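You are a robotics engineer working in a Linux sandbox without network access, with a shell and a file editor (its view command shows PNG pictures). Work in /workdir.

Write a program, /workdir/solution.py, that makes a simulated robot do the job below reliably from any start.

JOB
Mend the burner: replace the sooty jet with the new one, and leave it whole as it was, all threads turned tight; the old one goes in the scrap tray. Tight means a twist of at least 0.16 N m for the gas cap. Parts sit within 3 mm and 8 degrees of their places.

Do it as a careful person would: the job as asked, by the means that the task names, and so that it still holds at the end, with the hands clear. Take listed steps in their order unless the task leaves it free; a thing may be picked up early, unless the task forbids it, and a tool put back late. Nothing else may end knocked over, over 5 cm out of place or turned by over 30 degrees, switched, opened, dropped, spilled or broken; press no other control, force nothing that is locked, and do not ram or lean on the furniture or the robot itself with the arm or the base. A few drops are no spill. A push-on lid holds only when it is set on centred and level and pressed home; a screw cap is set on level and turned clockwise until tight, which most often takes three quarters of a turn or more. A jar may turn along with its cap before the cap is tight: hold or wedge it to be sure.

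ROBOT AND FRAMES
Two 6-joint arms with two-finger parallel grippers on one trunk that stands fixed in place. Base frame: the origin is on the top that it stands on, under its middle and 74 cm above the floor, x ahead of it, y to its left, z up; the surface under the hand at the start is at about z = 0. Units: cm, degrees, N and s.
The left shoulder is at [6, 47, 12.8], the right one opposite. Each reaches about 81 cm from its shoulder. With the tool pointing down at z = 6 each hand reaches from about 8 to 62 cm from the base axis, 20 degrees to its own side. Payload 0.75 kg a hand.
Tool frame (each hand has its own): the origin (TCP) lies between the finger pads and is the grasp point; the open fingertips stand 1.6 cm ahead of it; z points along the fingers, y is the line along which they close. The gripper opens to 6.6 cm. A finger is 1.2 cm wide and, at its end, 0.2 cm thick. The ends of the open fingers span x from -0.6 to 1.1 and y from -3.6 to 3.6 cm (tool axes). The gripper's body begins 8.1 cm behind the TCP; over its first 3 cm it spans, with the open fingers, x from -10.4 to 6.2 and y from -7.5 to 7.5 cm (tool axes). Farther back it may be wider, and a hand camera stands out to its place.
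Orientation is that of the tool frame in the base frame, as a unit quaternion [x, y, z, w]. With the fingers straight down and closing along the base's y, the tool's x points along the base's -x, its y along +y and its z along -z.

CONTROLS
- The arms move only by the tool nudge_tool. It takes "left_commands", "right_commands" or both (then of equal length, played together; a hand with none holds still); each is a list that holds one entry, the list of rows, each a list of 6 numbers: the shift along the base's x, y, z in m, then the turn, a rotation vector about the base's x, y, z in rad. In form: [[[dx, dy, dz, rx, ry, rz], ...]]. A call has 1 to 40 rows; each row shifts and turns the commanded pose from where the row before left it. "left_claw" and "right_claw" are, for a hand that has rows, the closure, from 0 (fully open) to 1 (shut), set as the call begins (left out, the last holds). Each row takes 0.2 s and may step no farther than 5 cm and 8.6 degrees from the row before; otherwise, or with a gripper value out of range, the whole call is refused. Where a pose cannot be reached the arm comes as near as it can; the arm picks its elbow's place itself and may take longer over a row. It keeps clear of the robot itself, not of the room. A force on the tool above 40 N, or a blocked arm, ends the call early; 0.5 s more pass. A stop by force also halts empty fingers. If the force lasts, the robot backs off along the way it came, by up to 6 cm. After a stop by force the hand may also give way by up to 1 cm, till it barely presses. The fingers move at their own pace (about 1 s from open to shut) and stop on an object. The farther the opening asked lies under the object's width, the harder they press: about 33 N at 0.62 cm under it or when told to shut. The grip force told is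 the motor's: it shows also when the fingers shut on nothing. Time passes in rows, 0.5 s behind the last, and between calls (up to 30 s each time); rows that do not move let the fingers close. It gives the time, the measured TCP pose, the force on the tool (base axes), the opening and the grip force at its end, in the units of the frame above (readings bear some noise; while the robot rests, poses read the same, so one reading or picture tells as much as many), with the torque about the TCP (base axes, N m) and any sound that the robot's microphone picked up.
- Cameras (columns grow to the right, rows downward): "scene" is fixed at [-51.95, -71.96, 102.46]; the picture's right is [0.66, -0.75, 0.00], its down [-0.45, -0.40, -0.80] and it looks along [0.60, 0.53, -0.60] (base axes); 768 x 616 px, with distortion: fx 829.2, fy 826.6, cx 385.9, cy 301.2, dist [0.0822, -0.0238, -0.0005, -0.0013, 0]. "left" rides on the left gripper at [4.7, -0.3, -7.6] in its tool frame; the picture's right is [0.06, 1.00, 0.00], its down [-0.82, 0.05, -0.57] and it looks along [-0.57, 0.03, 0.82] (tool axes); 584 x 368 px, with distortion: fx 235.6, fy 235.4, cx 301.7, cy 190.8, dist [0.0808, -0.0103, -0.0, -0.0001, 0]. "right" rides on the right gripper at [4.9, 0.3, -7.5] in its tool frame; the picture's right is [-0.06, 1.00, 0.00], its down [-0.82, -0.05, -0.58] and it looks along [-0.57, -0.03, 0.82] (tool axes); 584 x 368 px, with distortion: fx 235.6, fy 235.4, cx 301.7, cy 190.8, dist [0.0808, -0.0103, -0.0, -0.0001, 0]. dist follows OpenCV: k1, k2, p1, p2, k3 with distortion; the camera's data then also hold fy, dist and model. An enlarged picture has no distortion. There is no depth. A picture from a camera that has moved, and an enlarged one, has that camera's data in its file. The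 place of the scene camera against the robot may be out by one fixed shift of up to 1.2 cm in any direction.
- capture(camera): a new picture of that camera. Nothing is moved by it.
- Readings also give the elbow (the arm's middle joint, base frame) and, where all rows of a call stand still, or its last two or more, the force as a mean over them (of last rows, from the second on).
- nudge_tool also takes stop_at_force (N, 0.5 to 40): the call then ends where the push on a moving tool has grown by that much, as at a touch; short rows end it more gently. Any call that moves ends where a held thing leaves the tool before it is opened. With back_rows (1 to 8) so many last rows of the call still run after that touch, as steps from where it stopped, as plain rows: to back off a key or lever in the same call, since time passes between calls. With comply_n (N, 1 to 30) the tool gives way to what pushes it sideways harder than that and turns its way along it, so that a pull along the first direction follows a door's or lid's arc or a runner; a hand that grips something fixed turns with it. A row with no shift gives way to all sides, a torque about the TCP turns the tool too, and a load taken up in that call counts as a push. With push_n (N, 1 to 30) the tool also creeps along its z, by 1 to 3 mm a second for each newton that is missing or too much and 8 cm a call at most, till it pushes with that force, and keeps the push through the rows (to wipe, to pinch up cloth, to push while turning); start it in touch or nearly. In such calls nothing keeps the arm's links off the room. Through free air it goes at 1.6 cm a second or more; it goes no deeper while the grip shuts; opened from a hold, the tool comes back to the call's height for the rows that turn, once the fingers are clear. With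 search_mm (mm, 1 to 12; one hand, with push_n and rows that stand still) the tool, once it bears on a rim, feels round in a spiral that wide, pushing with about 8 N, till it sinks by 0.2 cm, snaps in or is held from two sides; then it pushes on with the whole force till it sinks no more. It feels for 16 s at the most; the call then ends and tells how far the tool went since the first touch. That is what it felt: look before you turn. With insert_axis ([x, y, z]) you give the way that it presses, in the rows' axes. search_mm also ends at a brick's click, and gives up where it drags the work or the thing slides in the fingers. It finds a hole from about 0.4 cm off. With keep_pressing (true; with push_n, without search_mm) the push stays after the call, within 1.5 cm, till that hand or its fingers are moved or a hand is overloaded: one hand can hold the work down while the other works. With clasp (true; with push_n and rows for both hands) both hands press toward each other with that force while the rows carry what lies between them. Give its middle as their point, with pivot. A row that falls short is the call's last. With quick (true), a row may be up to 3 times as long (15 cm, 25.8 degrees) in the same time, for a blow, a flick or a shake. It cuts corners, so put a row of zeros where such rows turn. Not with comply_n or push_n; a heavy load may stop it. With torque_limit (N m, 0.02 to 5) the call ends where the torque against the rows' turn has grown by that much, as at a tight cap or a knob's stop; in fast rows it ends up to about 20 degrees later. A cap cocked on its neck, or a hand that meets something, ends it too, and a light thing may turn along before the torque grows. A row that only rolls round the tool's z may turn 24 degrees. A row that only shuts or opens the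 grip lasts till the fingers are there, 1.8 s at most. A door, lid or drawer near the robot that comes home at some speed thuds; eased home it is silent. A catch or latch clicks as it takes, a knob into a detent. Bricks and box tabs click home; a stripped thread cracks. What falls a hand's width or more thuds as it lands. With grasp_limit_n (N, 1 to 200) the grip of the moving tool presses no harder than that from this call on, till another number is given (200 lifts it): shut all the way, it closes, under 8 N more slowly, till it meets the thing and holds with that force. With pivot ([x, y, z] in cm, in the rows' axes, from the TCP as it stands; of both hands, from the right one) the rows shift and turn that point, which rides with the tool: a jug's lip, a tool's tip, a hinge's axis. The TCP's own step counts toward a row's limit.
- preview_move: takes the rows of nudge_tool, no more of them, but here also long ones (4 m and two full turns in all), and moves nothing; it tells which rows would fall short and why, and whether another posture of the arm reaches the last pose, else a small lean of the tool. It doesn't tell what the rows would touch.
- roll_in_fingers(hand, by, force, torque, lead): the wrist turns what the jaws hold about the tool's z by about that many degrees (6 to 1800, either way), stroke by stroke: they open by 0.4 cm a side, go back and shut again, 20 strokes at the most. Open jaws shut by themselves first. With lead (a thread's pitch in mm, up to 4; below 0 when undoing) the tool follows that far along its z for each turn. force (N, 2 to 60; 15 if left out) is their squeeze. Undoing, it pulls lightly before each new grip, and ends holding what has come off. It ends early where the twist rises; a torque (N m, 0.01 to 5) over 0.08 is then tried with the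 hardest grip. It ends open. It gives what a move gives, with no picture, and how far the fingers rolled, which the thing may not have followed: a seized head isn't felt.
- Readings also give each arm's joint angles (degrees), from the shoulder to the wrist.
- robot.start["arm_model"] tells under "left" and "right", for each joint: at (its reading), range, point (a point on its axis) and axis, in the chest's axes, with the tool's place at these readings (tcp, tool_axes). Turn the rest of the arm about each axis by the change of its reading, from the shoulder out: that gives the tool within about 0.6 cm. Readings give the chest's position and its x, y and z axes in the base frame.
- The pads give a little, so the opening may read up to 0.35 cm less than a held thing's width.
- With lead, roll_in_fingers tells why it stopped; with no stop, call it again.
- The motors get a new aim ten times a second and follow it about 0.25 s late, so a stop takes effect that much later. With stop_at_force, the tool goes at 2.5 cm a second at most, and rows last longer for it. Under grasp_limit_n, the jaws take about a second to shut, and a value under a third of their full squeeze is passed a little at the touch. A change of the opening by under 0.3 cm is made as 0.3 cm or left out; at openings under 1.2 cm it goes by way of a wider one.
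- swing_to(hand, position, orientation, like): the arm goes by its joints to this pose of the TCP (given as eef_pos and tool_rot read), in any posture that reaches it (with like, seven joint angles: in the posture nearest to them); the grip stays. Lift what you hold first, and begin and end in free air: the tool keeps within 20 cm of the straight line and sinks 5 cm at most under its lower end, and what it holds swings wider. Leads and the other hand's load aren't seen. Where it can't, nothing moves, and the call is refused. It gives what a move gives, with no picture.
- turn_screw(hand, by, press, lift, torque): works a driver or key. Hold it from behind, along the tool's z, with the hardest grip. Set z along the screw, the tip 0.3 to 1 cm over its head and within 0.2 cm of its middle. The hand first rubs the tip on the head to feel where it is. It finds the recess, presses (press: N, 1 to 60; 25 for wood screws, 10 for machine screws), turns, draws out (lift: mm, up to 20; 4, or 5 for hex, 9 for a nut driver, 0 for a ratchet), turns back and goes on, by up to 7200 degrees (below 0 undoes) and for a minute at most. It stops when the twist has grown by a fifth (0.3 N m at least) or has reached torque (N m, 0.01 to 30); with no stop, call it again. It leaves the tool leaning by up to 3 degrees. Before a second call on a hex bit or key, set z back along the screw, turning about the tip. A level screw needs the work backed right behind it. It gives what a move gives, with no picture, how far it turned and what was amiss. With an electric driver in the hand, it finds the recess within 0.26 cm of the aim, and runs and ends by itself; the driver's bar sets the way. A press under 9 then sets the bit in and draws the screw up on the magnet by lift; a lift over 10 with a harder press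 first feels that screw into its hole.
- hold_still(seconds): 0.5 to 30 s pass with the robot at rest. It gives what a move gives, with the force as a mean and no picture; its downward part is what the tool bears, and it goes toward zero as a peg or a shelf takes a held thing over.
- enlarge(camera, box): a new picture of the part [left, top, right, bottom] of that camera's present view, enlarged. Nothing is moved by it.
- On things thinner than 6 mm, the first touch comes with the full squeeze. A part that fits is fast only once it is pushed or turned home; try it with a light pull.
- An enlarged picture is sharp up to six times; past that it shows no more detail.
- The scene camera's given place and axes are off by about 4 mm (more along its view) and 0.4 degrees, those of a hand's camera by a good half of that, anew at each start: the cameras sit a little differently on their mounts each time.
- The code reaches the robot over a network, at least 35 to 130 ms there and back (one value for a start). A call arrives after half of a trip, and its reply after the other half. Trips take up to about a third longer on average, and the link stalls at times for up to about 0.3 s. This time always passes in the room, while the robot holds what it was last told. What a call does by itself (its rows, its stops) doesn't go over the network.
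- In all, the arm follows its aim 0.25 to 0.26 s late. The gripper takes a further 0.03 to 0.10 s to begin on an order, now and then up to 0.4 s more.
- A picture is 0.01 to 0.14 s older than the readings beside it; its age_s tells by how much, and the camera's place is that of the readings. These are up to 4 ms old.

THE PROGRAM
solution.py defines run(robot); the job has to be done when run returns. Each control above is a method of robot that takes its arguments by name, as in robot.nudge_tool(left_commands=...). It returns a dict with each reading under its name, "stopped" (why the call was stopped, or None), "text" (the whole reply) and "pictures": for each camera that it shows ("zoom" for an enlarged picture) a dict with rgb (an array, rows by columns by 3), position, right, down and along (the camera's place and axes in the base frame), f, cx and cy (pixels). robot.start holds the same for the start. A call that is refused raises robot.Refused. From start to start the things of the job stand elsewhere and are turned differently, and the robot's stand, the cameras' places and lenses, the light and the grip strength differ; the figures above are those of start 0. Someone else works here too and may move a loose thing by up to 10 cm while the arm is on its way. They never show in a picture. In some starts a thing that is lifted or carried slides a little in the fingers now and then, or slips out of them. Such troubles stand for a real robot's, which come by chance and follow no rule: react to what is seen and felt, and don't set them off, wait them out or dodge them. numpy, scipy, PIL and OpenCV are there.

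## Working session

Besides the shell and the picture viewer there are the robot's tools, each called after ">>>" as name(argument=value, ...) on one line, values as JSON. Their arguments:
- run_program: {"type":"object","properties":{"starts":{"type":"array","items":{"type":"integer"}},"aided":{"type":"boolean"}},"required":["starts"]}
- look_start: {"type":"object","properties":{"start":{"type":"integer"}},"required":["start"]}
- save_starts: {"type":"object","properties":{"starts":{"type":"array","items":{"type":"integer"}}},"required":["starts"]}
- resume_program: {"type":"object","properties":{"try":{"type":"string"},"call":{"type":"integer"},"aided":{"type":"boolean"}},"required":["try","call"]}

Start 0 reads:
time_s: 0.0
left_eef_pos: [29.79, 19.28, 33.99]
left_tool_rot: [0.0, 1.0, 0.004, -0.003]
left_contact_force: [-0.5, 1.0, -1.0]
left_ft_torque: [0.04, 0.01, 0.02]
left_opening: 6.6
left_finger_force: 0.0
left_joint angles: [49.4, 6.3, 0.0, 60.1, 0.0, 114.1, 49.3]
left_elbow: [12.0, 39.99, 42.01]
right_eef_pos: [30.03, -47.01, 32.64]
right_tool_rot: [-0.002, 1.0, 0.0, -0.003]
right_contact_force: [0.3, -0.6, 0.5]
right_ft_torque: [0.02, 0.02, -0.05]
right_opening: 6.6
right_finger_force: 0.0
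right_joint angles: [0.0, -19.2, 0.0, 90.7, 0.0, 108.9, -0.2]
right_elbow: [1.72, -47.0, 43.1]
chest position: [0.01, 0.01, 12.8]
chest axes: [[1.0, 0.0, 0.0], [0.0, 1.0, 0.0], [0.0, 0.0, 1.0]]
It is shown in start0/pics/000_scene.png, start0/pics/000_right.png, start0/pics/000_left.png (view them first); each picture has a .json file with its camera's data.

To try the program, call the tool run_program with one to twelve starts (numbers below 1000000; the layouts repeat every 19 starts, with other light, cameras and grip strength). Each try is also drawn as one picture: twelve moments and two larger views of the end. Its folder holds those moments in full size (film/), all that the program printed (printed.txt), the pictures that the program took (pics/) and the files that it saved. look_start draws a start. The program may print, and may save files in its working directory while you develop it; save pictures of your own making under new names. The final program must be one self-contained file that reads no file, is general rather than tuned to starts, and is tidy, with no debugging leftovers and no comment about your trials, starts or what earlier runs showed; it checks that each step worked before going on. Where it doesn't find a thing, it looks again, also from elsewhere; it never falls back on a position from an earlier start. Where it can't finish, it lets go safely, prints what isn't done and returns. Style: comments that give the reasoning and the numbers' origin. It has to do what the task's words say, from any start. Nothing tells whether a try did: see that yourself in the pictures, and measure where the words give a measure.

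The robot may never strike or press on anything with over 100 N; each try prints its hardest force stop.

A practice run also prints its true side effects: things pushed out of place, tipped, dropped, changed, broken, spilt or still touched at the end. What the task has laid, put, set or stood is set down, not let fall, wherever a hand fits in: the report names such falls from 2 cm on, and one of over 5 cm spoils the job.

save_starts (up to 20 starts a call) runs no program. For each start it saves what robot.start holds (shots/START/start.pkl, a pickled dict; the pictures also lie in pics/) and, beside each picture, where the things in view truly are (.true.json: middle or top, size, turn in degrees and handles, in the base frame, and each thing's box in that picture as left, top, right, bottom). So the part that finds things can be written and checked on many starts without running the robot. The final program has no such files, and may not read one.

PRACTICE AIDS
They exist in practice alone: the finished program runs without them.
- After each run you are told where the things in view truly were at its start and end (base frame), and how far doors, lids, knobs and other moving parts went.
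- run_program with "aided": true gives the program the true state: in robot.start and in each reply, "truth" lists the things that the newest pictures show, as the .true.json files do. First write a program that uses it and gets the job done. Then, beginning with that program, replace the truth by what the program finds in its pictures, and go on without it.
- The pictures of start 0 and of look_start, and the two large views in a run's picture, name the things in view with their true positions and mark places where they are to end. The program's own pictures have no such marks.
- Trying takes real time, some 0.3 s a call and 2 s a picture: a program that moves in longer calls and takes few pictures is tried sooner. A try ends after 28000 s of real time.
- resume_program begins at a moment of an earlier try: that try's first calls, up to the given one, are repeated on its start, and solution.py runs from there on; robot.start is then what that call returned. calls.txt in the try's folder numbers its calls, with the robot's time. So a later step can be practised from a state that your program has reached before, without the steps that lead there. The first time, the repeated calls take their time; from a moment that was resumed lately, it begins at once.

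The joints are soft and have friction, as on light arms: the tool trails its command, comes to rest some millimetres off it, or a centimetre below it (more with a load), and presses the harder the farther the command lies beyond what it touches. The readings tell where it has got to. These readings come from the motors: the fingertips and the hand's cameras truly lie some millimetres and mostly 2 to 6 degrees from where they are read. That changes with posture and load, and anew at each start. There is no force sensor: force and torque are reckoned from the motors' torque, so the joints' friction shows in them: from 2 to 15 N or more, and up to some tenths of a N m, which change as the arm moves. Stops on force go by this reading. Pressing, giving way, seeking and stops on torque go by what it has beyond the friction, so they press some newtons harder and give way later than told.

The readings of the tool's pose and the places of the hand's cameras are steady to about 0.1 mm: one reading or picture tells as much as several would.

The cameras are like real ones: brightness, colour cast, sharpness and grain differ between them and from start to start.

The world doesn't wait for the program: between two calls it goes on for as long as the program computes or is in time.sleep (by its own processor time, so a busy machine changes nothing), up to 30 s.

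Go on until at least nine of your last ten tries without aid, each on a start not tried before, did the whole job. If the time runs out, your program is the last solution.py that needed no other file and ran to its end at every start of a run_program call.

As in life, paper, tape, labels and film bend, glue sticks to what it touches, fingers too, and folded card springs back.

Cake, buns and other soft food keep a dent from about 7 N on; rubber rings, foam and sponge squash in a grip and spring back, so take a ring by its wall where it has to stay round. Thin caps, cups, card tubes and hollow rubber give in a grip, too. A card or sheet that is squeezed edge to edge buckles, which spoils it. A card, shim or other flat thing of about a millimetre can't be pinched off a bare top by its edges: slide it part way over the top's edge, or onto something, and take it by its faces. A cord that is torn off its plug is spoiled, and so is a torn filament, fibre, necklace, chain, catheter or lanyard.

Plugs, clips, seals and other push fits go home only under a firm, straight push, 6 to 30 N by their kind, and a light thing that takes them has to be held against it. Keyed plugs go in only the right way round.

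```bash
cd /workdir; ls -laR . | head -50; cat start0/pics/*.json; nproc; free -g; python3 -V
```

```text
.:
total 16
drwxr-xr-x  4 agent agent 4096 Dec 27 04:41 .
drwxr-xr-x 22 root  root  4096 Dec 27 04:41 ..
drwxr-xr-x  2 agent agent 4096 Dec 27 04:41 pics
drwxr-xr-x  3 agent agent 4096 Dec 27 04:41 start0

./pics:
total 8
drwxr-xr-x 2 agent agent 4096 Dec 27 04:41 .
drwxr-xr-x 4 agent agent 4096 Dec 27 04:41 ..

./start0:
total 12
drwxr-xr-x 3 agent agent 4096 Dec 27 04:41 .
drwxr-xr-x 4 agent agent 4096 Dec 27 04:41 ..
drwxr-xr-x 2 agent agent 4096 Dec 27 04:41 pics

./start0/pics:
total 1100
drwxr-xr-x 2 agent agent   4096 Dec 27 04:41 .
drwxr-xr-x 3 agent agent   4096 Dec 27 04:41 ..
-rw-r--r-- 1 agent agent    272 Jan  1  1970 000_left.json
-rw-r--r-- 1 agent agent 286276 Jan  1  1970 000_left.png
-rw-r--r-- 1 agent agent    272 Jan  1  1970 000_right.json
-rw-r--r-- 1 agent agent 267818 Jan  1  1970 000_right.png
-rw-r--r-- 1 agent agent    277 Jan  1  1970 000_scene.json
-rw-r--r-- 1 agent agent 548565 Jan  1  1970 000_scene.png
{"position": [25.06, 18.96, 41.58], "right": [-0.0597, 0.9982, 0.0079], "down": [0.8196, 0.0446, 0.5711], "along": [0.5698, 0.0405, -0.8208], "f": 235.6, "cx": 301.7, "cy": 190.8, "fy": 235.4, "dist": [0.0808, -0.0103, -0.0, -0.0001, 0], "model": "radial", "age_s": 0.023}{"position": [25.32, -46.84, 40.11], "right": [0.056, 0.9984, -0.0002], "down": [0.8204, -0.046, 0.5698], "along": [0.569, -0.0321, -0.8217], "f": 235.6, "cx": 301.7, "cy": 190.8, "fy": 235.4, "dist": [0.0808, -0.0103, -0.0, -0.0001, 0], "model": "radial", "age_s": 0.043}{"position": [-51.95, -71.96, 102.46], "right": [0.6648, -0.747, 0.0], "down": [-0.4458, -0.3967, -0.8024], "along": [0.5994, 0.5335, -0.5968], "f": 829.2, "cx": 385.9, "cy": 301.2, "fy": 826.6, "dist":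 [0.0822, -0.0238, -0.0005, -0.0013, 0], "model": "radial", "age_s": 0.037}2
               total        used        free      shared  buff/cache   available
Mem:               3           0           3           0           0           3
Swap:              0           0           0
Python 3.13.15
```

View /workdir/start0/pics/000_scene.png

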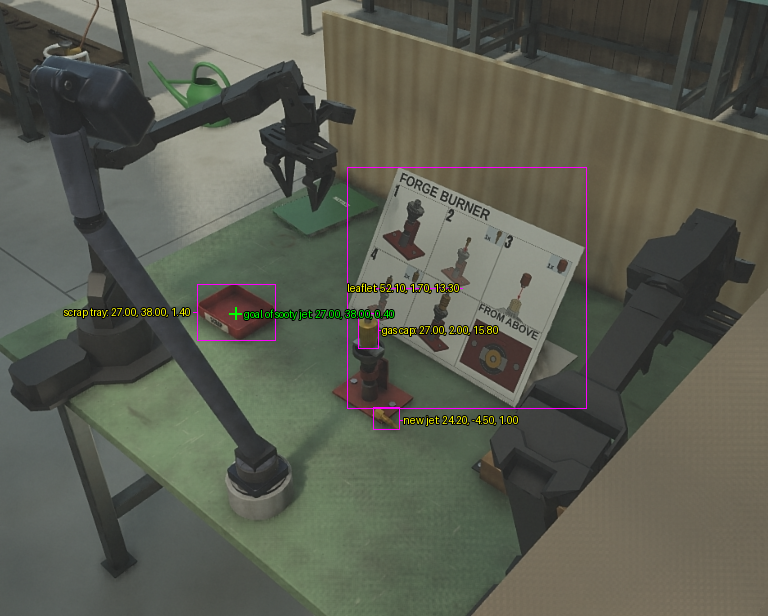

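View /workdir/start0/pics/000_right.png

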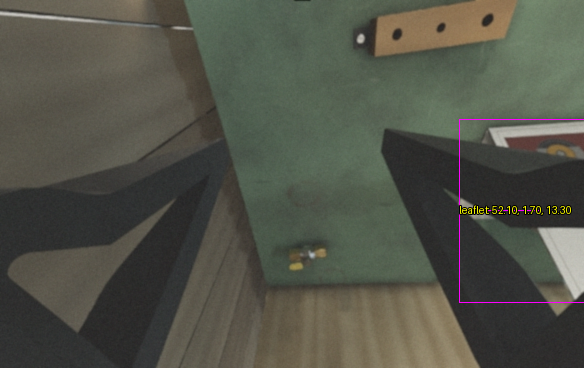

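View /workdir/start0/pics/000_left.png

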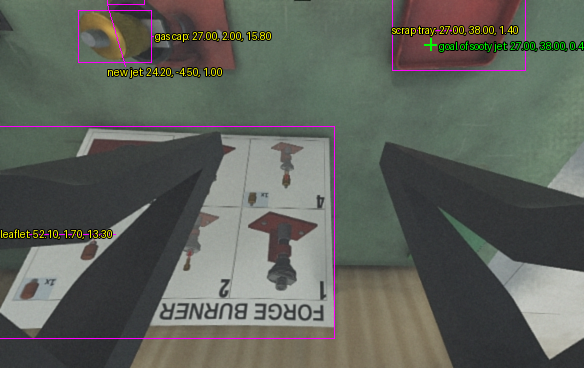

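>>> save_starts(starts=[0,1,2,3,4,5,6,7,8,9,10,11,12,13,14,15,16,17,18])

```text
shots/0: start.pkl, pics/000_scene.true.json, pics/000_right.true.json, pics/000_left.true.json
shots/1: start.pkl, pics/000_scene.true.json, pics/000_right.true.json, pics/000_left.true.json
shots/2: start.pkl, pics/000_scene.true.json, pics/000_right.true.json, pics/000_left.true.json
shots/3: start.pkl, pics/000_scene.true.json, pics/000_right.true.json, pics/000_left.true.json
shots/4: start.pkl, pics/000_scene.true.json, pics/000_right.true.json, pics/000_left.true.json
shots/5: start.pkl, pics/000_scene.true.json, pics/000_right.true.json, pics/000_left.true.json
shots/6: start.pkl, pics/000_scene.true.json, pics/000_right.true.json, pics/000_left.true.json
shots/7: start.pkl, pics/000_scene.true.json, pics/000_right.true.json, pics/000_left.true.json
shots/8: start.pkl, pics/000_scene.true.json, pics/000_right.true.json, pics/000_left.true.json
shots/9: start.pkl, pics/000_scene.true.json, pics/000_right.true.json, pics/000_left.true.json
shots/10: start.pkl, pics/000_scene.true.json, pics/000_right.true.json, pics/000_left.true.json
shots/11: start.pkl, pics/000_scene.true.json, pics/000_right.true.json, pics/000_left.true.json
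shots/12: start.pkl, pics/000_scene.true.json, pics/000_right.true.json, pics/000_left.true.json
shots/13: start.pkl, pics/000_scene.true.json, pics/000_right.true.json, pics/000_left.true.json
shots/14: start.pkl, pics/000_scene.true.json, pics/000_right.true.json, pics/000_left.true.json
shots/15: start.pkl, pics/000_scene.true.json, pics/000_right.true.json, pics/000_left.true.json
shots/16: start.pkl, pics/000_scene.true.json, pics/000_right.true.json, pics/000_left.true.json
shots/17: start.pkl, pics/000_scene.true.json, pics/000_right.true.json, pics/000_left.true.json
shots/18: start.pkl, pics/000_scene.true.json, pics/000_right.true.json, pics/000_left.true.json
```

>>> look_start(start=1)

```text
time_s: 0.0
left_eef_pos: [30.02, 18.96, 36.17]
left_tool_rot: [0.0, 1.0, 0.004, -0.003]
left_contact_force: [1.0, 0.0, 1.2]
left_ft_torque: [0.1, 0.06, 0.0]
left_opening: 6.59
left_finger_force: 0.1
left_joint angles: [49.4, 10.0, 0.0, 50.3, 0.0, 120.3, 49.4]
left_elbow: [13.2, 38.6, 41.28]
right_eef_pos: [30.05, -47.01, 32.62]
right_tool_rot: [-0.002, 1.0, 0.001, -0.003]
right_contact_force: [0.5, -0.2, -0.4]
right_ft_torque: [0.01, 0.01, -0.02]
right_opening: 6.59
right_finger_force: 0.1
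right_joint angles: [-0.1, -19.2, 0.0, 90.7, 0.1, 108.9, -0.3]
right_elbow: [1.71, -47.01, 43.09]
chest position: [-0.0, 0.0, 12.8]
chest axes: [[1.0, 0.0, 0.0], [0.0, 1.0, 0.0], [0.0, 0.0, 1.0]]
pictures: runs/002_start1/pics/000_scene.png, runs/002_start1/pics/000_right.png, runs/002_start1/pics/000_left.png
```

```bash
cd /workdir; ls shots/0 shots/0/pics; cat shots/0/pics/*.true.json; echo; python3 -c "
import pickle
d=pickle.load(open('shots/0/start.pkl','rb'))
for k,v in d.items():
    if k=='pictures':
        for c,p in v.items(): print(c,{a:(b if a!='rgb' else b.shape) for a,b in p.items()})
    else: print(k,repr(v))
"; pip list 2>/dev/null
```

```text
shots/0:
pics
start.pkl

shots/0/pics:
000_left.json
000_left.png
000_left.true.json
000_right.json
000_right.png
000_right.true.json
000_scene.json
000_scene.png
000_scene.true.json
{"time_s": 0.0, "things": [{"name": "new jet", "centre": [24.2, -4.5, 1.0], "size": [1.6, 1.8, 5.0], "yaw": 98.0, "tilt": 71, "foot_top_z": [-0.6, 2.6], "box": [107, -7, 144, 4]}, {"name": "gas cap", "centre": [27.0, 2.0, 15.8], "size": [3.2, 3.2, 6.1], "yaw": -90.0, "tilt": 0, "foot_top_z": [12.7, 18.8], "box": [78, 10, 151, 62]}, {"name": "scrap tray", "top": [27.0, 38.0, 0.4], "size": [12.4, 9.4], "yaw": -90.0}, {"name": "leaflet", "centre": [52.1, 1.7, 13.3], "size": [42.0, 19.3, 26.5], "yaw": -92.0, "tilt": 0, "foot_top_z": [0.0, 26.5], "box": [-3, 126, 334, 338]}, {"name": "scrap tray", "centre": [27.0, 38.0, 1.4], "size": [13.0, 10.0, 2.8], "yaw": -90.0, "tilt": 0, "foot_top_z": [0.0, 2.8], "box": [392, -8, 525, 70]}]}{"time_s": 0.0, "things": [{"name": "new jet", "centre": [24.2, -4.5, 1.0], "size": [1.6, 1.8, 5.0], "yaw": 98.0, "tilt": 71, "foot_top_z": [-0.6, 2.6]}, {"name": "gas cap", "centre": [27.0, 2.0, 15.8], "size":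 [3.2, 3.2, 6.1], "yaw": -90.0, "tilt": 0, "foot_top_z": [12.7, 18.8]}, {"name": "scrap tray", "top": [27.0, 38.0, 0.4], "size": [12.4, 9.4], "yaw": -90.0}, {"name": "leaflet", "centre": [52.1, 1.7, 13.3], "size": [42.0, 19.3, 26.5], "yaw": -92.0, "tilt": 0, "foot_top_z": [0.0, 26.5], "box": [459, 119, 619, 302]}, {"name": "scrap tray", "centre": [27.0, 38.0, 1.4], "size": [13.0, 10.0, 2.8], "yaw": -90.0, "tilt": 0, "foot_top_z": [0.0, 2.8]}]}{"time_s": 0.0, "things": [{"name": "new jet", "centre": [24.2, -4.5, 1.0], "size": [1.6, 1.8, 5.0], "yaw": 98.0, "tilt": 71, "foot_top_z": [-0.6, 2.6], "box": [373, 407, 399, 429]}, {"name": "gas cap", "centre": [27.0, 2.0, 15.8], "size": [3.2, 3.2, 6.1], "yaw": -90.0, "tilt": 0, "foot_top_z": [12.7, 18.8], "box": [358, 313, 378, 348]}, {"name": "scrap tray", "top": [27.0, 38.0, 0.4], "size": [12.4, 9.4], "yaw": -90.0}, {"name": "leaflet", "centre": [52.1, 1.7, 13.3], "size": [42.0, 19.3, 26.5], "yaw": -92.0, "tilt": 0, "foot_top_z": [0.0, 26.5], "box": [347, 167, 586, 408]}, {"name": "scrap tray", "centre": [27.0, 38.0, 1.4], "size": [13.0, 10.0, 2.8], "yaw": -90.0, "tilt": 0, "foot_top_z": [0.0, 2.8], "box": [197, 284, 275, 340]}]}
stopped None
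text 'time_s: 0.0\nleft_eef_pos: [29.79, 19.28, 33.99]\nleft_tool_rot: [0.0, 1.0, 0.004, -0.003]\nleft_contact_force: [-0.5, 1.0, -1.0]\nleft_ft_torque: [0.04, 0.01, 0.02]\nleft_opening: 6.6\nleft_finger_force: 0.0\nleft_joint angles: [49.4, 6.3, 0.0, 60.1, 0.0, 114.1, 49.3]\nleft_elbow: [12.0, 39.99, 42.01]\nright_eef_pos: [30.03, -47.01, 32.64]\nright_tool_rot: [-0.002, 1.0, 0.0, -0.003]\nright_contact_force: [0.3, -0.6, 0.5]\nright_ft_torque: [0.02, 0.02, -0.05]\nright_opening: 6.6\nright_finger_force: 0.0\nright_joint angles: [0.0, -19.2, 0.0, 90.7, 0.0, 108.9, -0.2]\nright_elbow: [1.72, -47.0, 43.1]\nchest position: [0.01, 0.01, 12.8]\nchest axes: [[1.0, 0.0, 0.0], [0.0, 1.0, 0.0], [0.0, 0.0, 1.0]]'
time_s 0.0
left_eef_pos [29.79, 19.28, 33.99]
left_tool_rot [0.0, 1.0, 0.004, -0.003]
left_contact_force [-0.5, 1.0, -1.0]
left_ft_torque [0.04, 0.01, 0.02]
left_opening 6.6
left_finger_force 0.0
left_joint angles [49.4, 6.3, 0.0, 60.1, 0.0, 114.1, 49.3]
left_elbow [12.0, 39.99, 42.01]
right_eef_pos [30.03, -47.01, 32.64]
right_tool_rot [-0.002, 1.0, 0.0, -0.003]
right_contact_force [0.3, -0.6, 0.5]
right_ft_torque [0.02, 0.02, -0.05]
right_opening 6.6
right_finger_force 0.0
right_joint angles [0.0, -19.2, 0.0, 90.7, 0.0, 108.9, -0.2]
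right_elbow [1.72, -47.0, 43.1]
chest position [0.01, 0.01, 12.8]
chest axes [[1.0, 0.0, 0.0], [0.0, 1.0, 0.0], [0.0, 0.0, 1.0]]
scene {'position': array([-51.95, -71.96, 102.46]), 'right': array([ 0.6648, -0.747 ,  0.    ]), 'down': array([-0.4458, -0.3967, -0.8024]), 'along': array([ 0.5994,  0.5335, -0.5968]), 'f': 829.2, 'cx': 385.9, 'cy': 301.2, 'fy': 826.6, 'dist': array([ 0.0822, -0.0238, -0.0005, -0.0013,  0.    ]), 'model': 'radial', 'age_s': 0.037, 'rgb': (616, 768, 3)}
right {'position': array([ 25.32, -46.84,  40.11]), 'right': array([ 5.600e-02,  9.984e-01, -2.000e-04]), 'down': array([ 0.8204, -0.046 ,  0.5698]), 'along': array([ 0.569 , -0.0321, -0.8217]), 'f': 235.6, 'cx': 301.7, 'cy': 190.8, 'fy': 235.4, 'dist': array([ 0.0808, -0.0103, -0.    , -0.0001,  0.    ]), 'model': 'radial', 'age_s': 0.043, 'rgb': (368, 584, 3)}
left {'position': array([25.06, 18.96, 41.58]), 'right': array([-0.0597,  0.9982,  0.0079]), 'down': array([0.8196, 0.0446, 0.5711]), 'along': array([ 0.5698,  0.0405, -0.8208]), 'f': 235.6, 'cx': 301.7, 'cy': 190.8, 'fy': 235.4, 'dist': array([ 0.0808, -0.0103, -0.    , -0.0001,  0.    ]), 'model': 'radial', 'age_s': 0.023, 'rgb': (368, 584, 3)}
arm_model {'left': {'at': [49.37, 6.31, 0.0, 60.13, 0.02, 114.07, 49.32], 'range': [[-175.0, 175.0], [-104.0, 70.0], [0.0, 0.0], [2.0, 178.0], [-175.0, 175.0], [-105.0, 126.0], [-175.0, 175.0]], 'point': [[6.0, 47.0, -4.8], [6.0, 47.0, 0.0], [6.0, 47.0, 0.0], [12.0, 40.01, 29.17], [23.94, 26.09, 37.16], [29.91, 19.14, 41.16], [29.84, 19.2, 30.68]], 'axis': [[0.0, 0.0, -1.0], [0.7589, 0.6512, 0.0], [0.0, 0.0, 0.0], [0.7589, 0.6512, 0.0], [-0.5969, 0.6957, -0.3997], [0.759, 0.6511, -0.0003], [0.006, -0.0066, 1.0]], 'slides': [False, False, False, False, False, False, False], 'tcp': [29.79, 19.27,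 21.18], 'tool_axes': [[-1.0, 0.0002, 0.0052], [0.0003, 1.0, 0.0066], [-0.0052, 0.0066, -1.0]]}, 'right': {'at': [0.03, -19.24, 0.0, 90.73, -0.03, 108.93, -0.24], 'range': [[-175.0, 175.0], [-104.0, 70.0], [0.0, 0.0], [2.0, 178.0], [-175.0, 175.0], [-105.0, 126.0], [-175.0, 175.0]], 'point': [[6.0, -47.0, -4.8], [6.0, -47.0, 0.0], [6.0, -47.0, 0.0], [1.74, -47.0, 30.29], [20.7, -46.99, 36.64], [30.19, -46.99, 39.81], [30.11, -46.99, 29.34]], 'axis': [[0.0, 0.0, 1.0], [-0.0005, 1.0, 0.0], [0.0, 0.0, 0.0], [-0.0005, 1.0, 0.0], [0.9483, 0.0005, 0.3175], [-0.0003, 1.0, -0.0005], [-0.0074, -0.0005, -1.0]], 'slides': [False, False, False, False, False, False, False], 'tcp': [30.05, -47.0, 19.84], 'tool_axes': [[-1.0, -0.0037, 0.0066], [-0.0037, 1.0, -0.0005], [-0.0066, -0.0005, -1.0]]}}
```

View /workdir/runs/002_start1/pics/000_scene.png

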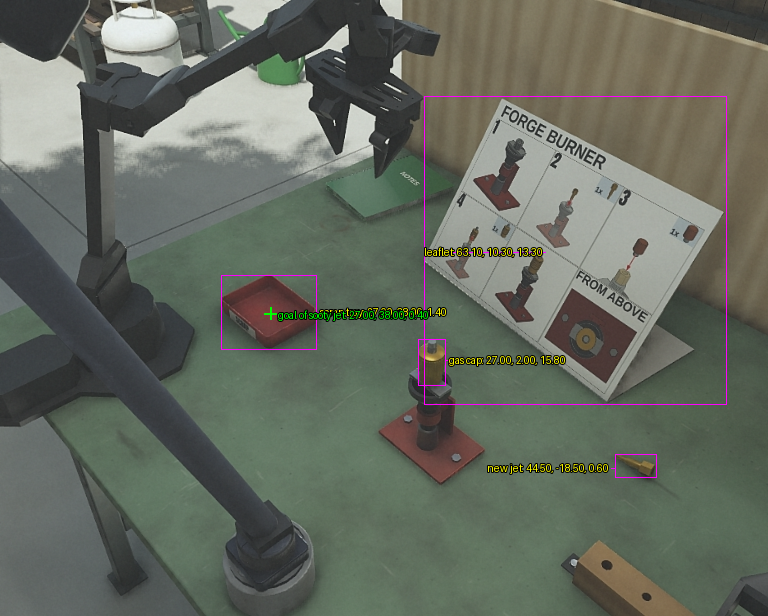

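```bash
cd /workdir; mkdir -p my; cat > my/mont.py <<'E'
import pickle,json,numpy as np,cv2
ims=[]
for s in range(19):
    d=pickle.load(open(f'shots/{s}/start.pkl','rb'))
    t=json.load(open(f'shots/{s}/pics/000_scene.true.json'))
    print(s,d['left_eef_pos'],d['right_eef_pos'],d['pictures']['scene']['position'],d['pictures']['scene']['f'],d['pictures']['left']['f'],d['pictures']['left']['rgb'].shape)
    for th in t['things']:
        if 'centre' in th: print('    ',th['name'],th['centre'],th['size'],th['yaw'],th['tilt'])
    im=d['pictures']['scene']['rgb'].copy()
    cv2.putText(im,str(s),(10,40),0,1.3,(255,255,0),2)
    ims.append(cv2.resize(im,(640,512)))
ims.append(ims[0]*0)
for k in range(0,20,6):
    g=(ims[k:k+6]+[ims[0]*0]*6)[:6]
    cv2.imwrite(f'my/m{k}.png',np.vstack([np.hstack(g[:3]),np.hstack(g[3:])])[:,:,::-1])
E
python3 my/mont.py
```

```text
0 [29.79, 19.28, 33.99] [30.03, -47.01, 32.64] [-51.95 -71.96 102.46] 829.2 235.6 (368, 584, 3)
     new jet [24.2, -4.5, 1.0] [1.6, 1.8, 5.0] 98.0 71
     gas cap [27.0, 2.0, 15.8] [3.2, 3.2, 6.1] -90.0 0
     leaflet [52.1, 1.7, 13.3] [42.0, 19.3, 26.5] -92.0 0
     scrap tray [27.0, 38.0, 1.4] [13.0, 10.0, 2.8] -90.0 0
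1 [30.02, 18.96, 36.17] [30.05, -47.01, 32.62] [-26.25 -47.93  84.05] 800.6 235.6 (368, 584, 3)
     new jet [44.5, -18.5, 0.6] [1.6, 1.8, 5.0] -82.0 81
     gas cap [27.0, 2.0, 15.8] [3.2, 3.2, 6.1] -90.0 0
     scrap tray [27.0, 38.0, 1.4] [13.0, 10.0, 2.8] -90.0 0
     leaflet [63.1, 10.3, 13.3] [42.0, 19.3, 26.5] -96.0 0
2 [30.02, 46.99, 33.8] [28.22, -21.44, 33.98] [-17.01  55.63  88.  ] 651.8 235.6 (368, 584, 3)
     new jet [25.0, -37.4, 0.6] [1.6, 1.8, 5.0] 81.0 81
     gas cap [22.0, -8.0, 15.8] [3.2, 3.2, 6.1] -90.0 0
     scrap tray [22.0, 28.0, 1.4] [13.0, 10.0, 2.8] -90.0 0
     leaflet [56.8, 1.5, 13.3] [42.0, 19.3, 26.5] -77.0 0
3 [27.0, 22.99, 33.95] [30.08, -46.99, 32.63] [-28.28  42.03  90.18] 691.2 235.6 (368, 584, 3)
     new jet [16.7, -12.5, 0.6] [1.6, 1.8, 5.0] 83.0 81
     gas cap [22.0, 2.0, 15.8] [3.2, 3.2, 6.1] -90.0 0
     scrap tray [22.0, 38.0, 1.4] [13.0, 10.0, 2.8] -90.0 0Traceback (most recent call last):
  File "/workdir/my/mont.py", line 8, in <module>
    if 'centre' in th: print('    ',th['name'],th['centre'],th['size'],th['yaw'],th['tilt'])
                                                            ~~^^^^^^^^
KeyError: 'size'
```

```bash
cd /workdir; sed -i "s/if 'centre' in th: print.*/print('    ',{k:v for k,v in th.items() if k not in ('box','foot_top_z')}) if th['name']!='scrap tray' or 'centre' in th else None/" my/mont.py; python3 my/mont.py
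```

```text
0 [29.79, 19.28, 33.99] [30.03, -47.01, 32.64] [-51.95 -71.96 102.46] 829.2 235.6 (368, 584, 3)
     {'name': 'new jet', 'centre': [24.2, -4.5, 1.0], 'size': [1.6, 1.8, 5.0], 'yaw': 98.0, 'tilt': 71}
     {'name': 'gas cap', 'centre': [27.0, 2.0, 15.8], 'size': [3.2, 3.2, 6.1], 'yaw': -90.0, 'tilt': 0}
     {'name': 'leaflet', 'centre': [52.1, 1.7, 13.3], 'size': [42.0, 19.3, 26.5], 'yaw': -92.0, 'tilt': 0}
     {'name': 'scrap tray', 'centre': [27.0, 38.0, 1.4], 'size': [13.0, 10.0, 2.8], 'yaw': -90.0, 'tilt': 0}
1 [30.02, 18.96, 36.17] [30.05, -47.01, 32.62] [-26.25 -47.93  84.05] 800.6 235.6 (368, 584, 3)
     {'name': 'new jet', 'centre': [44.5, -18.5, 0.6], 'size': [1.6, 1.8, 5.0], 'yaw': -82.0, 'tilt': 81}
     {'name': 'gas cap', 'centre': [27.0, 2.0, 15.8], 'size': [3.2, 3.2, 6.1], 'yaw': -90.0, 'tilt': 0}
     {'name': 'scrap tray', 'centre': [27.0, 38.0, 1.4], 'size': [13.0, 10.0, 2.8], 'yaw': -90.0, 'tilt': 0}
     {'name': 'leaflet', 'centre': [63.1, 10.3, 13.3], 'size': [42.0, 19.3, 26.5], 'yaw': -96.0, 'tilt': 0}
2 [30.02, 46.99, 33.8] [28.22, -21.44, 33.98] [-17.01  55.63  88.  ] 651.8 235.6 (368, 584, 3)
     {'name': 'new jet', 'centre': [25.0, -37.4, 0.6], 'size': [1.6, 1.8, 5.0], 'yaw': 81.0, 'tilt': 81}
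     {'name': 'gas cap', 'centre': [22.0, -8.0, 15.8], 'size': [3.2, 3.2, 6.1], 'yaw': -90.0, 'tilt': 0}
     {'name': 'scrap tray', 'centre': [22.0, 28.0, 1.4], 'size': [13.0, 10.0, 2.8], 'yaw': -90.0, 'tilt': 0}
     {'name': 'leaflet', 'centre': [56.8, 1.5, 13.3], 'size': [42.0, 19.3, 26.5], 'yaw': -77.0, 'tilt': 0}
3 [27.0, 22.99, 33.95] [30.08, -46.99, 32.63] [-28.28  42.03  90.18] 691.2 235.6 (368, 584, 3)
     {'name': 'new jet', 'centre': [16.7, -12.5, 0.6], 'size': [1.6, 1.8, 5.0], 'yaw': 83.0, 'tilt': 81}
     {'name': 'gas cap', 'centre': [22.0, 2.0, 15.8], 'size': [3.2, 3.2, 6.1], 'yaw': -90.0, 'tilt': 0}
     {'name': 'scrap tray', 'centre': [22.0, 38.0, 1.4], 'size': [13.0, 10.0, 2.8], 'yaw': -90.0, 'tilt': 0}
     {'name': 'ball valve lever', 'centre': [63.2, -52.0, 4.8], 'handles': [[63.5, -53.4, 5.1]], 'moves': 'turns', 'axis': [0.0, 0.0, -1.0], 'pivot': [63.0, -50.5, 4.5], 'now': 0.0, 'shut_open': [90.0, 0.0]}
4 [30.07, 47.01, 33.72] [27.76, -36.32, 34.08] [-109.74  102.     70.53] 829.2 235.6 (368, 584, 3)
     {'name': 'new jet', 'centre': [27.9, -34.2, 0.6], 'size': [1.6, 1.8, 5.0], 'yaw': 101.0, 'tilt': 81}
     {'name': 'gas cap', 'centre': [22.0, -13.0, 15.8], 'size': [3.2, 3.2, 6.1], 'yaw': -90.0, 'tilt': 0}
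     {'name': 'leaflet', 'centre': [57.2, -23.5, 13.3], 'size': [42.0, 19.3, 26.5], 'yaw': -81.0, 'tilt': 0}
     {'name': 'scrap tray', 'centre': [22.0, 23.0, 1.4], 'size': [13.0, 10.0, 2.8], 'yaw': -90.0, 'tilt': 0}
5 [30.04, 47.01, 33.88] [30.22, -34.94, 34.07] [-13.82  95.14  99.54] 829.2 235.6 (368, 584, 3)
     {'name': 'new jet', 'centre': [20.7, -24.9, 0.6], 'size': [1.6, 1.8, 5.0], 'yaw': 25.0, 'tilt': 81}
     {'name': 'gas cap', 'centre': [22.0, -13.0, 15.8], 'size': [3.2, 3.2, 6.1], 'yaw': -90.0, 'tilt': 0}
     {'name': 'scrap tray', 'centre': [22.0, 23.0, 1.4], 'size': [13.0, 10.0, 2.8], 'yaw': -90.0, 'tilt': 0}
6 [29.56, 19.59, 33.97] [30.03, -47.0, 32.62] [-51.78  34.12  71.65] 709.8 235.6 (368, 584, 3)
     {'name': 'new jet', 'centre': [10.7, -13.2, 0.6], 'size': [1.6, 1.8, 5.0], 'yaw': -139.0, 'tilt': 81}
     {'name': 'gas cap', 'centre': [27.0, 2.0, 15.8], 'size': [3.2, 3.2, 6.1], 'yaw': -90.0, 'tilt': 0}
     {'name': 'scrap tray', 'centre': [27.0, 38.0, 1.4], 'size': [13.0, 10.0, 2.8], 'yaw': -90.0, 'tilt': 0}
     {'name': 'leaflet', 'centre': [58.7, -0.1, 13.3], 'size': [42.0, 19.3, 26.5], 'yaw': -70.0, 'tilt': 0}
7 [27.15, 10.37, 33.9] [27.28, -9.94, 33.88] [-26.51  62.32  70.52] 734.3 235.6 (368, 584, 3)
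     {'name': 'new jet', 'centre': [23.8, -16.6, 0.6], 'size': [1.6, 1.8, 5.0], 'yaw': -12.0, 'tilt': 81}
     {'name': 'gas cap', 'centre': [22.0, -3.0, 15.8], 'size': [3.2, 3.2, 6.1], 'yaw': -90.0, 'tilt': 0}
     {'name': 'leaflet', 'centre': [50.3, -7.2, 13.3], 'size': [42.0, 19.3, 26.5], 'yaw': -80.0, 'tilt': 0}
     {'name': 'scrap tray', 'centre': [22.0, 33.0, 1.4], 'size': [13.0, 10.0, 2.8], 'yaw': -90.0, 'tilt': 0}
8 [26.43, 12.05, 33.95] [30.02, -47.01, 32.61] [-85.98 136.74 153.48] 829.2 235.6 (368, 584, 3)
     {'name': 'new jet', 'centre': [13.1, -28.0, 0.6], 'size': [1.6, 1.8, 5.0], 'yaw': -112.0, 'tilt': 81}
     {'name': 'gas cap', 'centre': [27.0, 2.0, 15.8], 'size': [3.2, 3.2, 6.1], 'yaw': -90.0, 'tilt': 0}
     {'name': 'scrap tray', 'centre': [27.0, 38.0, 1.4], 'size': [13.0, 10.0, 2.8], 'yaw': -90.0, 'tilt': 0}
9 [30.6, 17.96, 33.91] [26.18, -12.55, 33.87] [-45.13 -47.17  93.64] 829.2 235.6 (368, 584, 3)
     {'name': 'new jet', 'centre': [34.0, -14.3, 0.6], 'size': [1.6, 1.8, 5.0], 'yaw': -148.0, 'tilt': 81}
     {'name': 'gas cap', 'centre': [27.0, -3.0, 15.8], 'size': [3.2, 3.2, 6.1], 'yaw': -90.0, 'tilt': 0}
     {'name': 'scrap tray', 'centre': [27.0, 33.0, 1.4], 'size': [13.0, 10.0, 2.8], 'yaw': -90.0, 'tilt': 0}
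     {'name': 'leaflet', 'centre': [52.9, -1.4, 13.3], 'size': [42.0, 19.3, 26.5], 'yaw': -100.0, 'tilt': 0}
10 [28.29, 21.39, 33.9] [30.05, -47.01, 32.64] [ -1.77 -52.66  95.73] 829.2 235.6 (368, 584, 3)
     {'name': 'new jet', 'centre': [38.5, 4.4, 0.6], 'size': [1.6, 1.8, 5.0], 'yaw': -57.0, 'tilt': 81}
     {'name': 'gas cap', 'centre': [27.0, 2.0, 15.8], 'size': [3.2, 3.2, 6.1], 'yaw': -90.0, 'tilt': 0}
     {'name': 'scrap tray', 'centre': [27.0, 38.0, 1.4], 'size': [13.0, 10.0, 2.8], 'yaw': -90.0, 'tilt': 0}
11 [30.04, 29.19, 33.99] [30.06, -46.99, 32.63] [-31.3  -77.23 111.12] 829.2 235.6 (368, 584, 3)
     {'name': 'new jet', 'centre': [16.9, 0.9, 0.6], 'size': [1.6, 1.8, 5.0], 'yaw': 80.0, 'tilt': 81}
     {'name': 'gas cap', 'centre': [27.0, 2.0, 15.8], 'size': [3.2, 3.2, 6.1], 'yaw': -90.0, 'tilt': 0}
     {'name': 'scrap tray', 'centre': [27.0, 38.0, 1.4], 'size': [13.0, 10.0, 2.8], 'yaw': -90.0, 'tilt': 0}
12 [30.1, 46.96, 33.69] [27.39, -22.55, 33.97] [-21.1  -45.75  93.76] 686.7 235.6 (368, 584, 3)
     {'name': 'new jet', 'centre': [9.3, -15.1, 0.6], 'size': [1.6, 1.8, 5.0], 'yaw': 160.0, 'tilt': 81}
     {'name': 'gas cap', 'centre': [22.0, -13.0, 15.8], 'size': [3.2, 3.2, 6.1], 'yaw': -90.0, 'tilt': 0}
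     {'name': 'leaflet', 'centre': [52.6, -16.8, 13.3], 'size': [42.0, 19.3, 26.5], 'yaw': -91.0, 'tilt': 0}
     {'name': 'scrap tray', 'centre': [22.0, 23.0, 1.4], 'size': [13.0, 10.0, 2.8], 'yaw': -90.0, 'tilt': 0}
13 [26.52, 11.93, 33.84] [30.05, -47.01, 32.59] [-98.41 -77.7  115.83] 829.2 235.6 (368, 584, 3)
     {'name': 'new jet', 'centre': [15.6, -13.1, 0.6], 'size': [1.6, 1.8, 5.0], 'yaw': 36.0, 'tilt': 81}
     {'name': 'gas cap', 'centre': [22.0, -3.0, 15.8], 'size': [3.2, 3.2, 6.1], 'yaw': -90.0, 'tilt': 0}
     {'name': 'leaflet', 'centre': [49.3, -6.4, 13.3], 'size': [42.0, 19.3, 26.5], 'yaw': -107.0, 'tilt': 0}
     {'name': 'scrap tray', 'centre': [22.0, 33.0, 1.4], 'size': [13.0, 10.0, 2.8], 'yaw': -90.0, 'tilt': 0}
     {'name': 'ball valve lever', 'centre': [63.2, -57.0, 4.8], 'handles': [[63.5, -58.4, 5.1]], 'moves': 'turns', 'axis': [0.0, 0.0, -1.0], 'pivot': [63.0, -55.5, 4.5], 'now': 0.0, 'shut_open': [90.0, 0.0]}
14 [26.24, 12.48, 33.86] [26.66, -11.5, 33.84] [-19.22 -48.2   88.23] 653.2 235.6 (368, 584, 3)
     {'name': 'new jet', 'centre': [14.3, -26.1, 0.6], 'size': [1.6, 1.8, 5.0], 'yaw': -65.0, 'tilt': 81}
     {'name': 'gas cap', 'centre': [22.0, -3.0, 15.8], 'size': [3.2, 3.2, 6.1], 'yaw': -90.0, 'tilt': 0}
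     {'name': 'scrap tray', 'centre': [22.0, 33.0, 1.4], 'size': [13.0, 10.0, 2.8], 'yaw': -90.0, 'tilt': 0}
     {'name': 'leaflet', 'centre': [59.4, -14.1, 13.3], 'size': [42.0, 19.3, 26.5], 'yaw': -81.0, 'tilt': 0}
15 [30.07, 47.07, 33.83] [33.22, -41.64, 34.03] [-26.06 -42.27  91.02] 630.6 235.6 (368, 584, 3)
     {'name': 'new jet', 'centre': [12.3, -28.3, 0.6], 'size': [1.6, 1.8, 5.0], 'yaw': -144.0, 'tilt': 81}
     {'name': 'gas cap', 'centre': [22.0, -13.0, 15.8], 'size': [3.2, 3.2, 6.1], 'yaw': -90.0, 'tilt': 0}
     {'name': 'leaflet', 'centre': [51.8, -21.8, 13.3], 'size': [42.0, 19.3, 26.5], 'yaw': -102.0, 'tilt': 0}
     {'name': 'scrap tray', 'centre': [22.0, 23.0, 1.4], 'size': [13.0, 10.0, 2.8], 'yaw': -90.0, 'tilt': 0}
16 [26.73, 11.34, 33.88] [30.85, -17.51, 33.88] [ -1.9   88.12 105.2 ] 829.2 235.6 (368, 584, 3)
     {'name': 'new jet', 'centre': [34.3, -9.0, 0.6], 'size': [1.6, 1.8, 5.0], 'yaw': -150.0, 'tilt': 81}
     {'name': 'gas cap', 'centre': [22.0, -8.0, 15.8], 'size': [3.2, 3.2, 6.1], 'yaw': -90.0, 'tilt': 0}
     {'name': 'scrap tray', 'centre': [22.0, 28.0, 1.4], 'size': [13.0, 10.0, 2.8], 'yaw': -90.0, 'tilt': 0}
     {'name': 'leaflet', 'centre': [61.4, -6.3, 13.3], 'size': [42.0, 19.3, 26.5], 'yaw': -98.0, 'tilt': 0}
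17 [30.07, 47.04, 33.63] [25.31, -14.2, 33.93] [ -5.23  92.61 103.72] 829.2 235.6 (368, 584, 3)
     {'name': 'new jet', 'centre': [32.5, -28.0, 0.6], 'size': [1.6, 1.8, 5.0], 'yaw': 160.0, 'tilt': 81}
     {'name': 'gas cap', 'centre': [27.0, -8.0, 15.8], 'size': [3.2, 3.2, 6.1], 'yaw': -90.0, 'tilt': 0}
     {'name': 'scrap tray', 'centre': [27.0, 28.0, 1.4], 'size': [13.0, 10.0, 2.8], 'yaw': -90.0, 'tilt': 0}
18 [30.45, 18.17, 33.91] [27.48, -9.41, 33.87] [-32.3   38.3   93.42] 745.1 235.6 (368, 584, 3)
     {'name': 'new jet', 'centre': [11.6, -27.2, 0.6], 'size': [1.6, 1.8, 5.0], 'yaw': -87.0, 'tilt': 81}
     {'name': 'gas cap', 'centre': [22.0, 2.0, 15.8], 'size': [3.2, 3.2, 6.1], 'yaw': -90.0, 'tilt': 0}
     {'name': 'leaflet', 'centre': [50.0, -0.2, 13.3], 'size': [42.0, 19.3, 26.5], 'yaw': -76.0, 'tilt': 0}
     {'name': 'scrap tray', 'centre': [22.0, 38.0, 1.4], 'size': [13.0, 10.0, 2.8], 'yaw': -90.0, 'tilt': 0}
```

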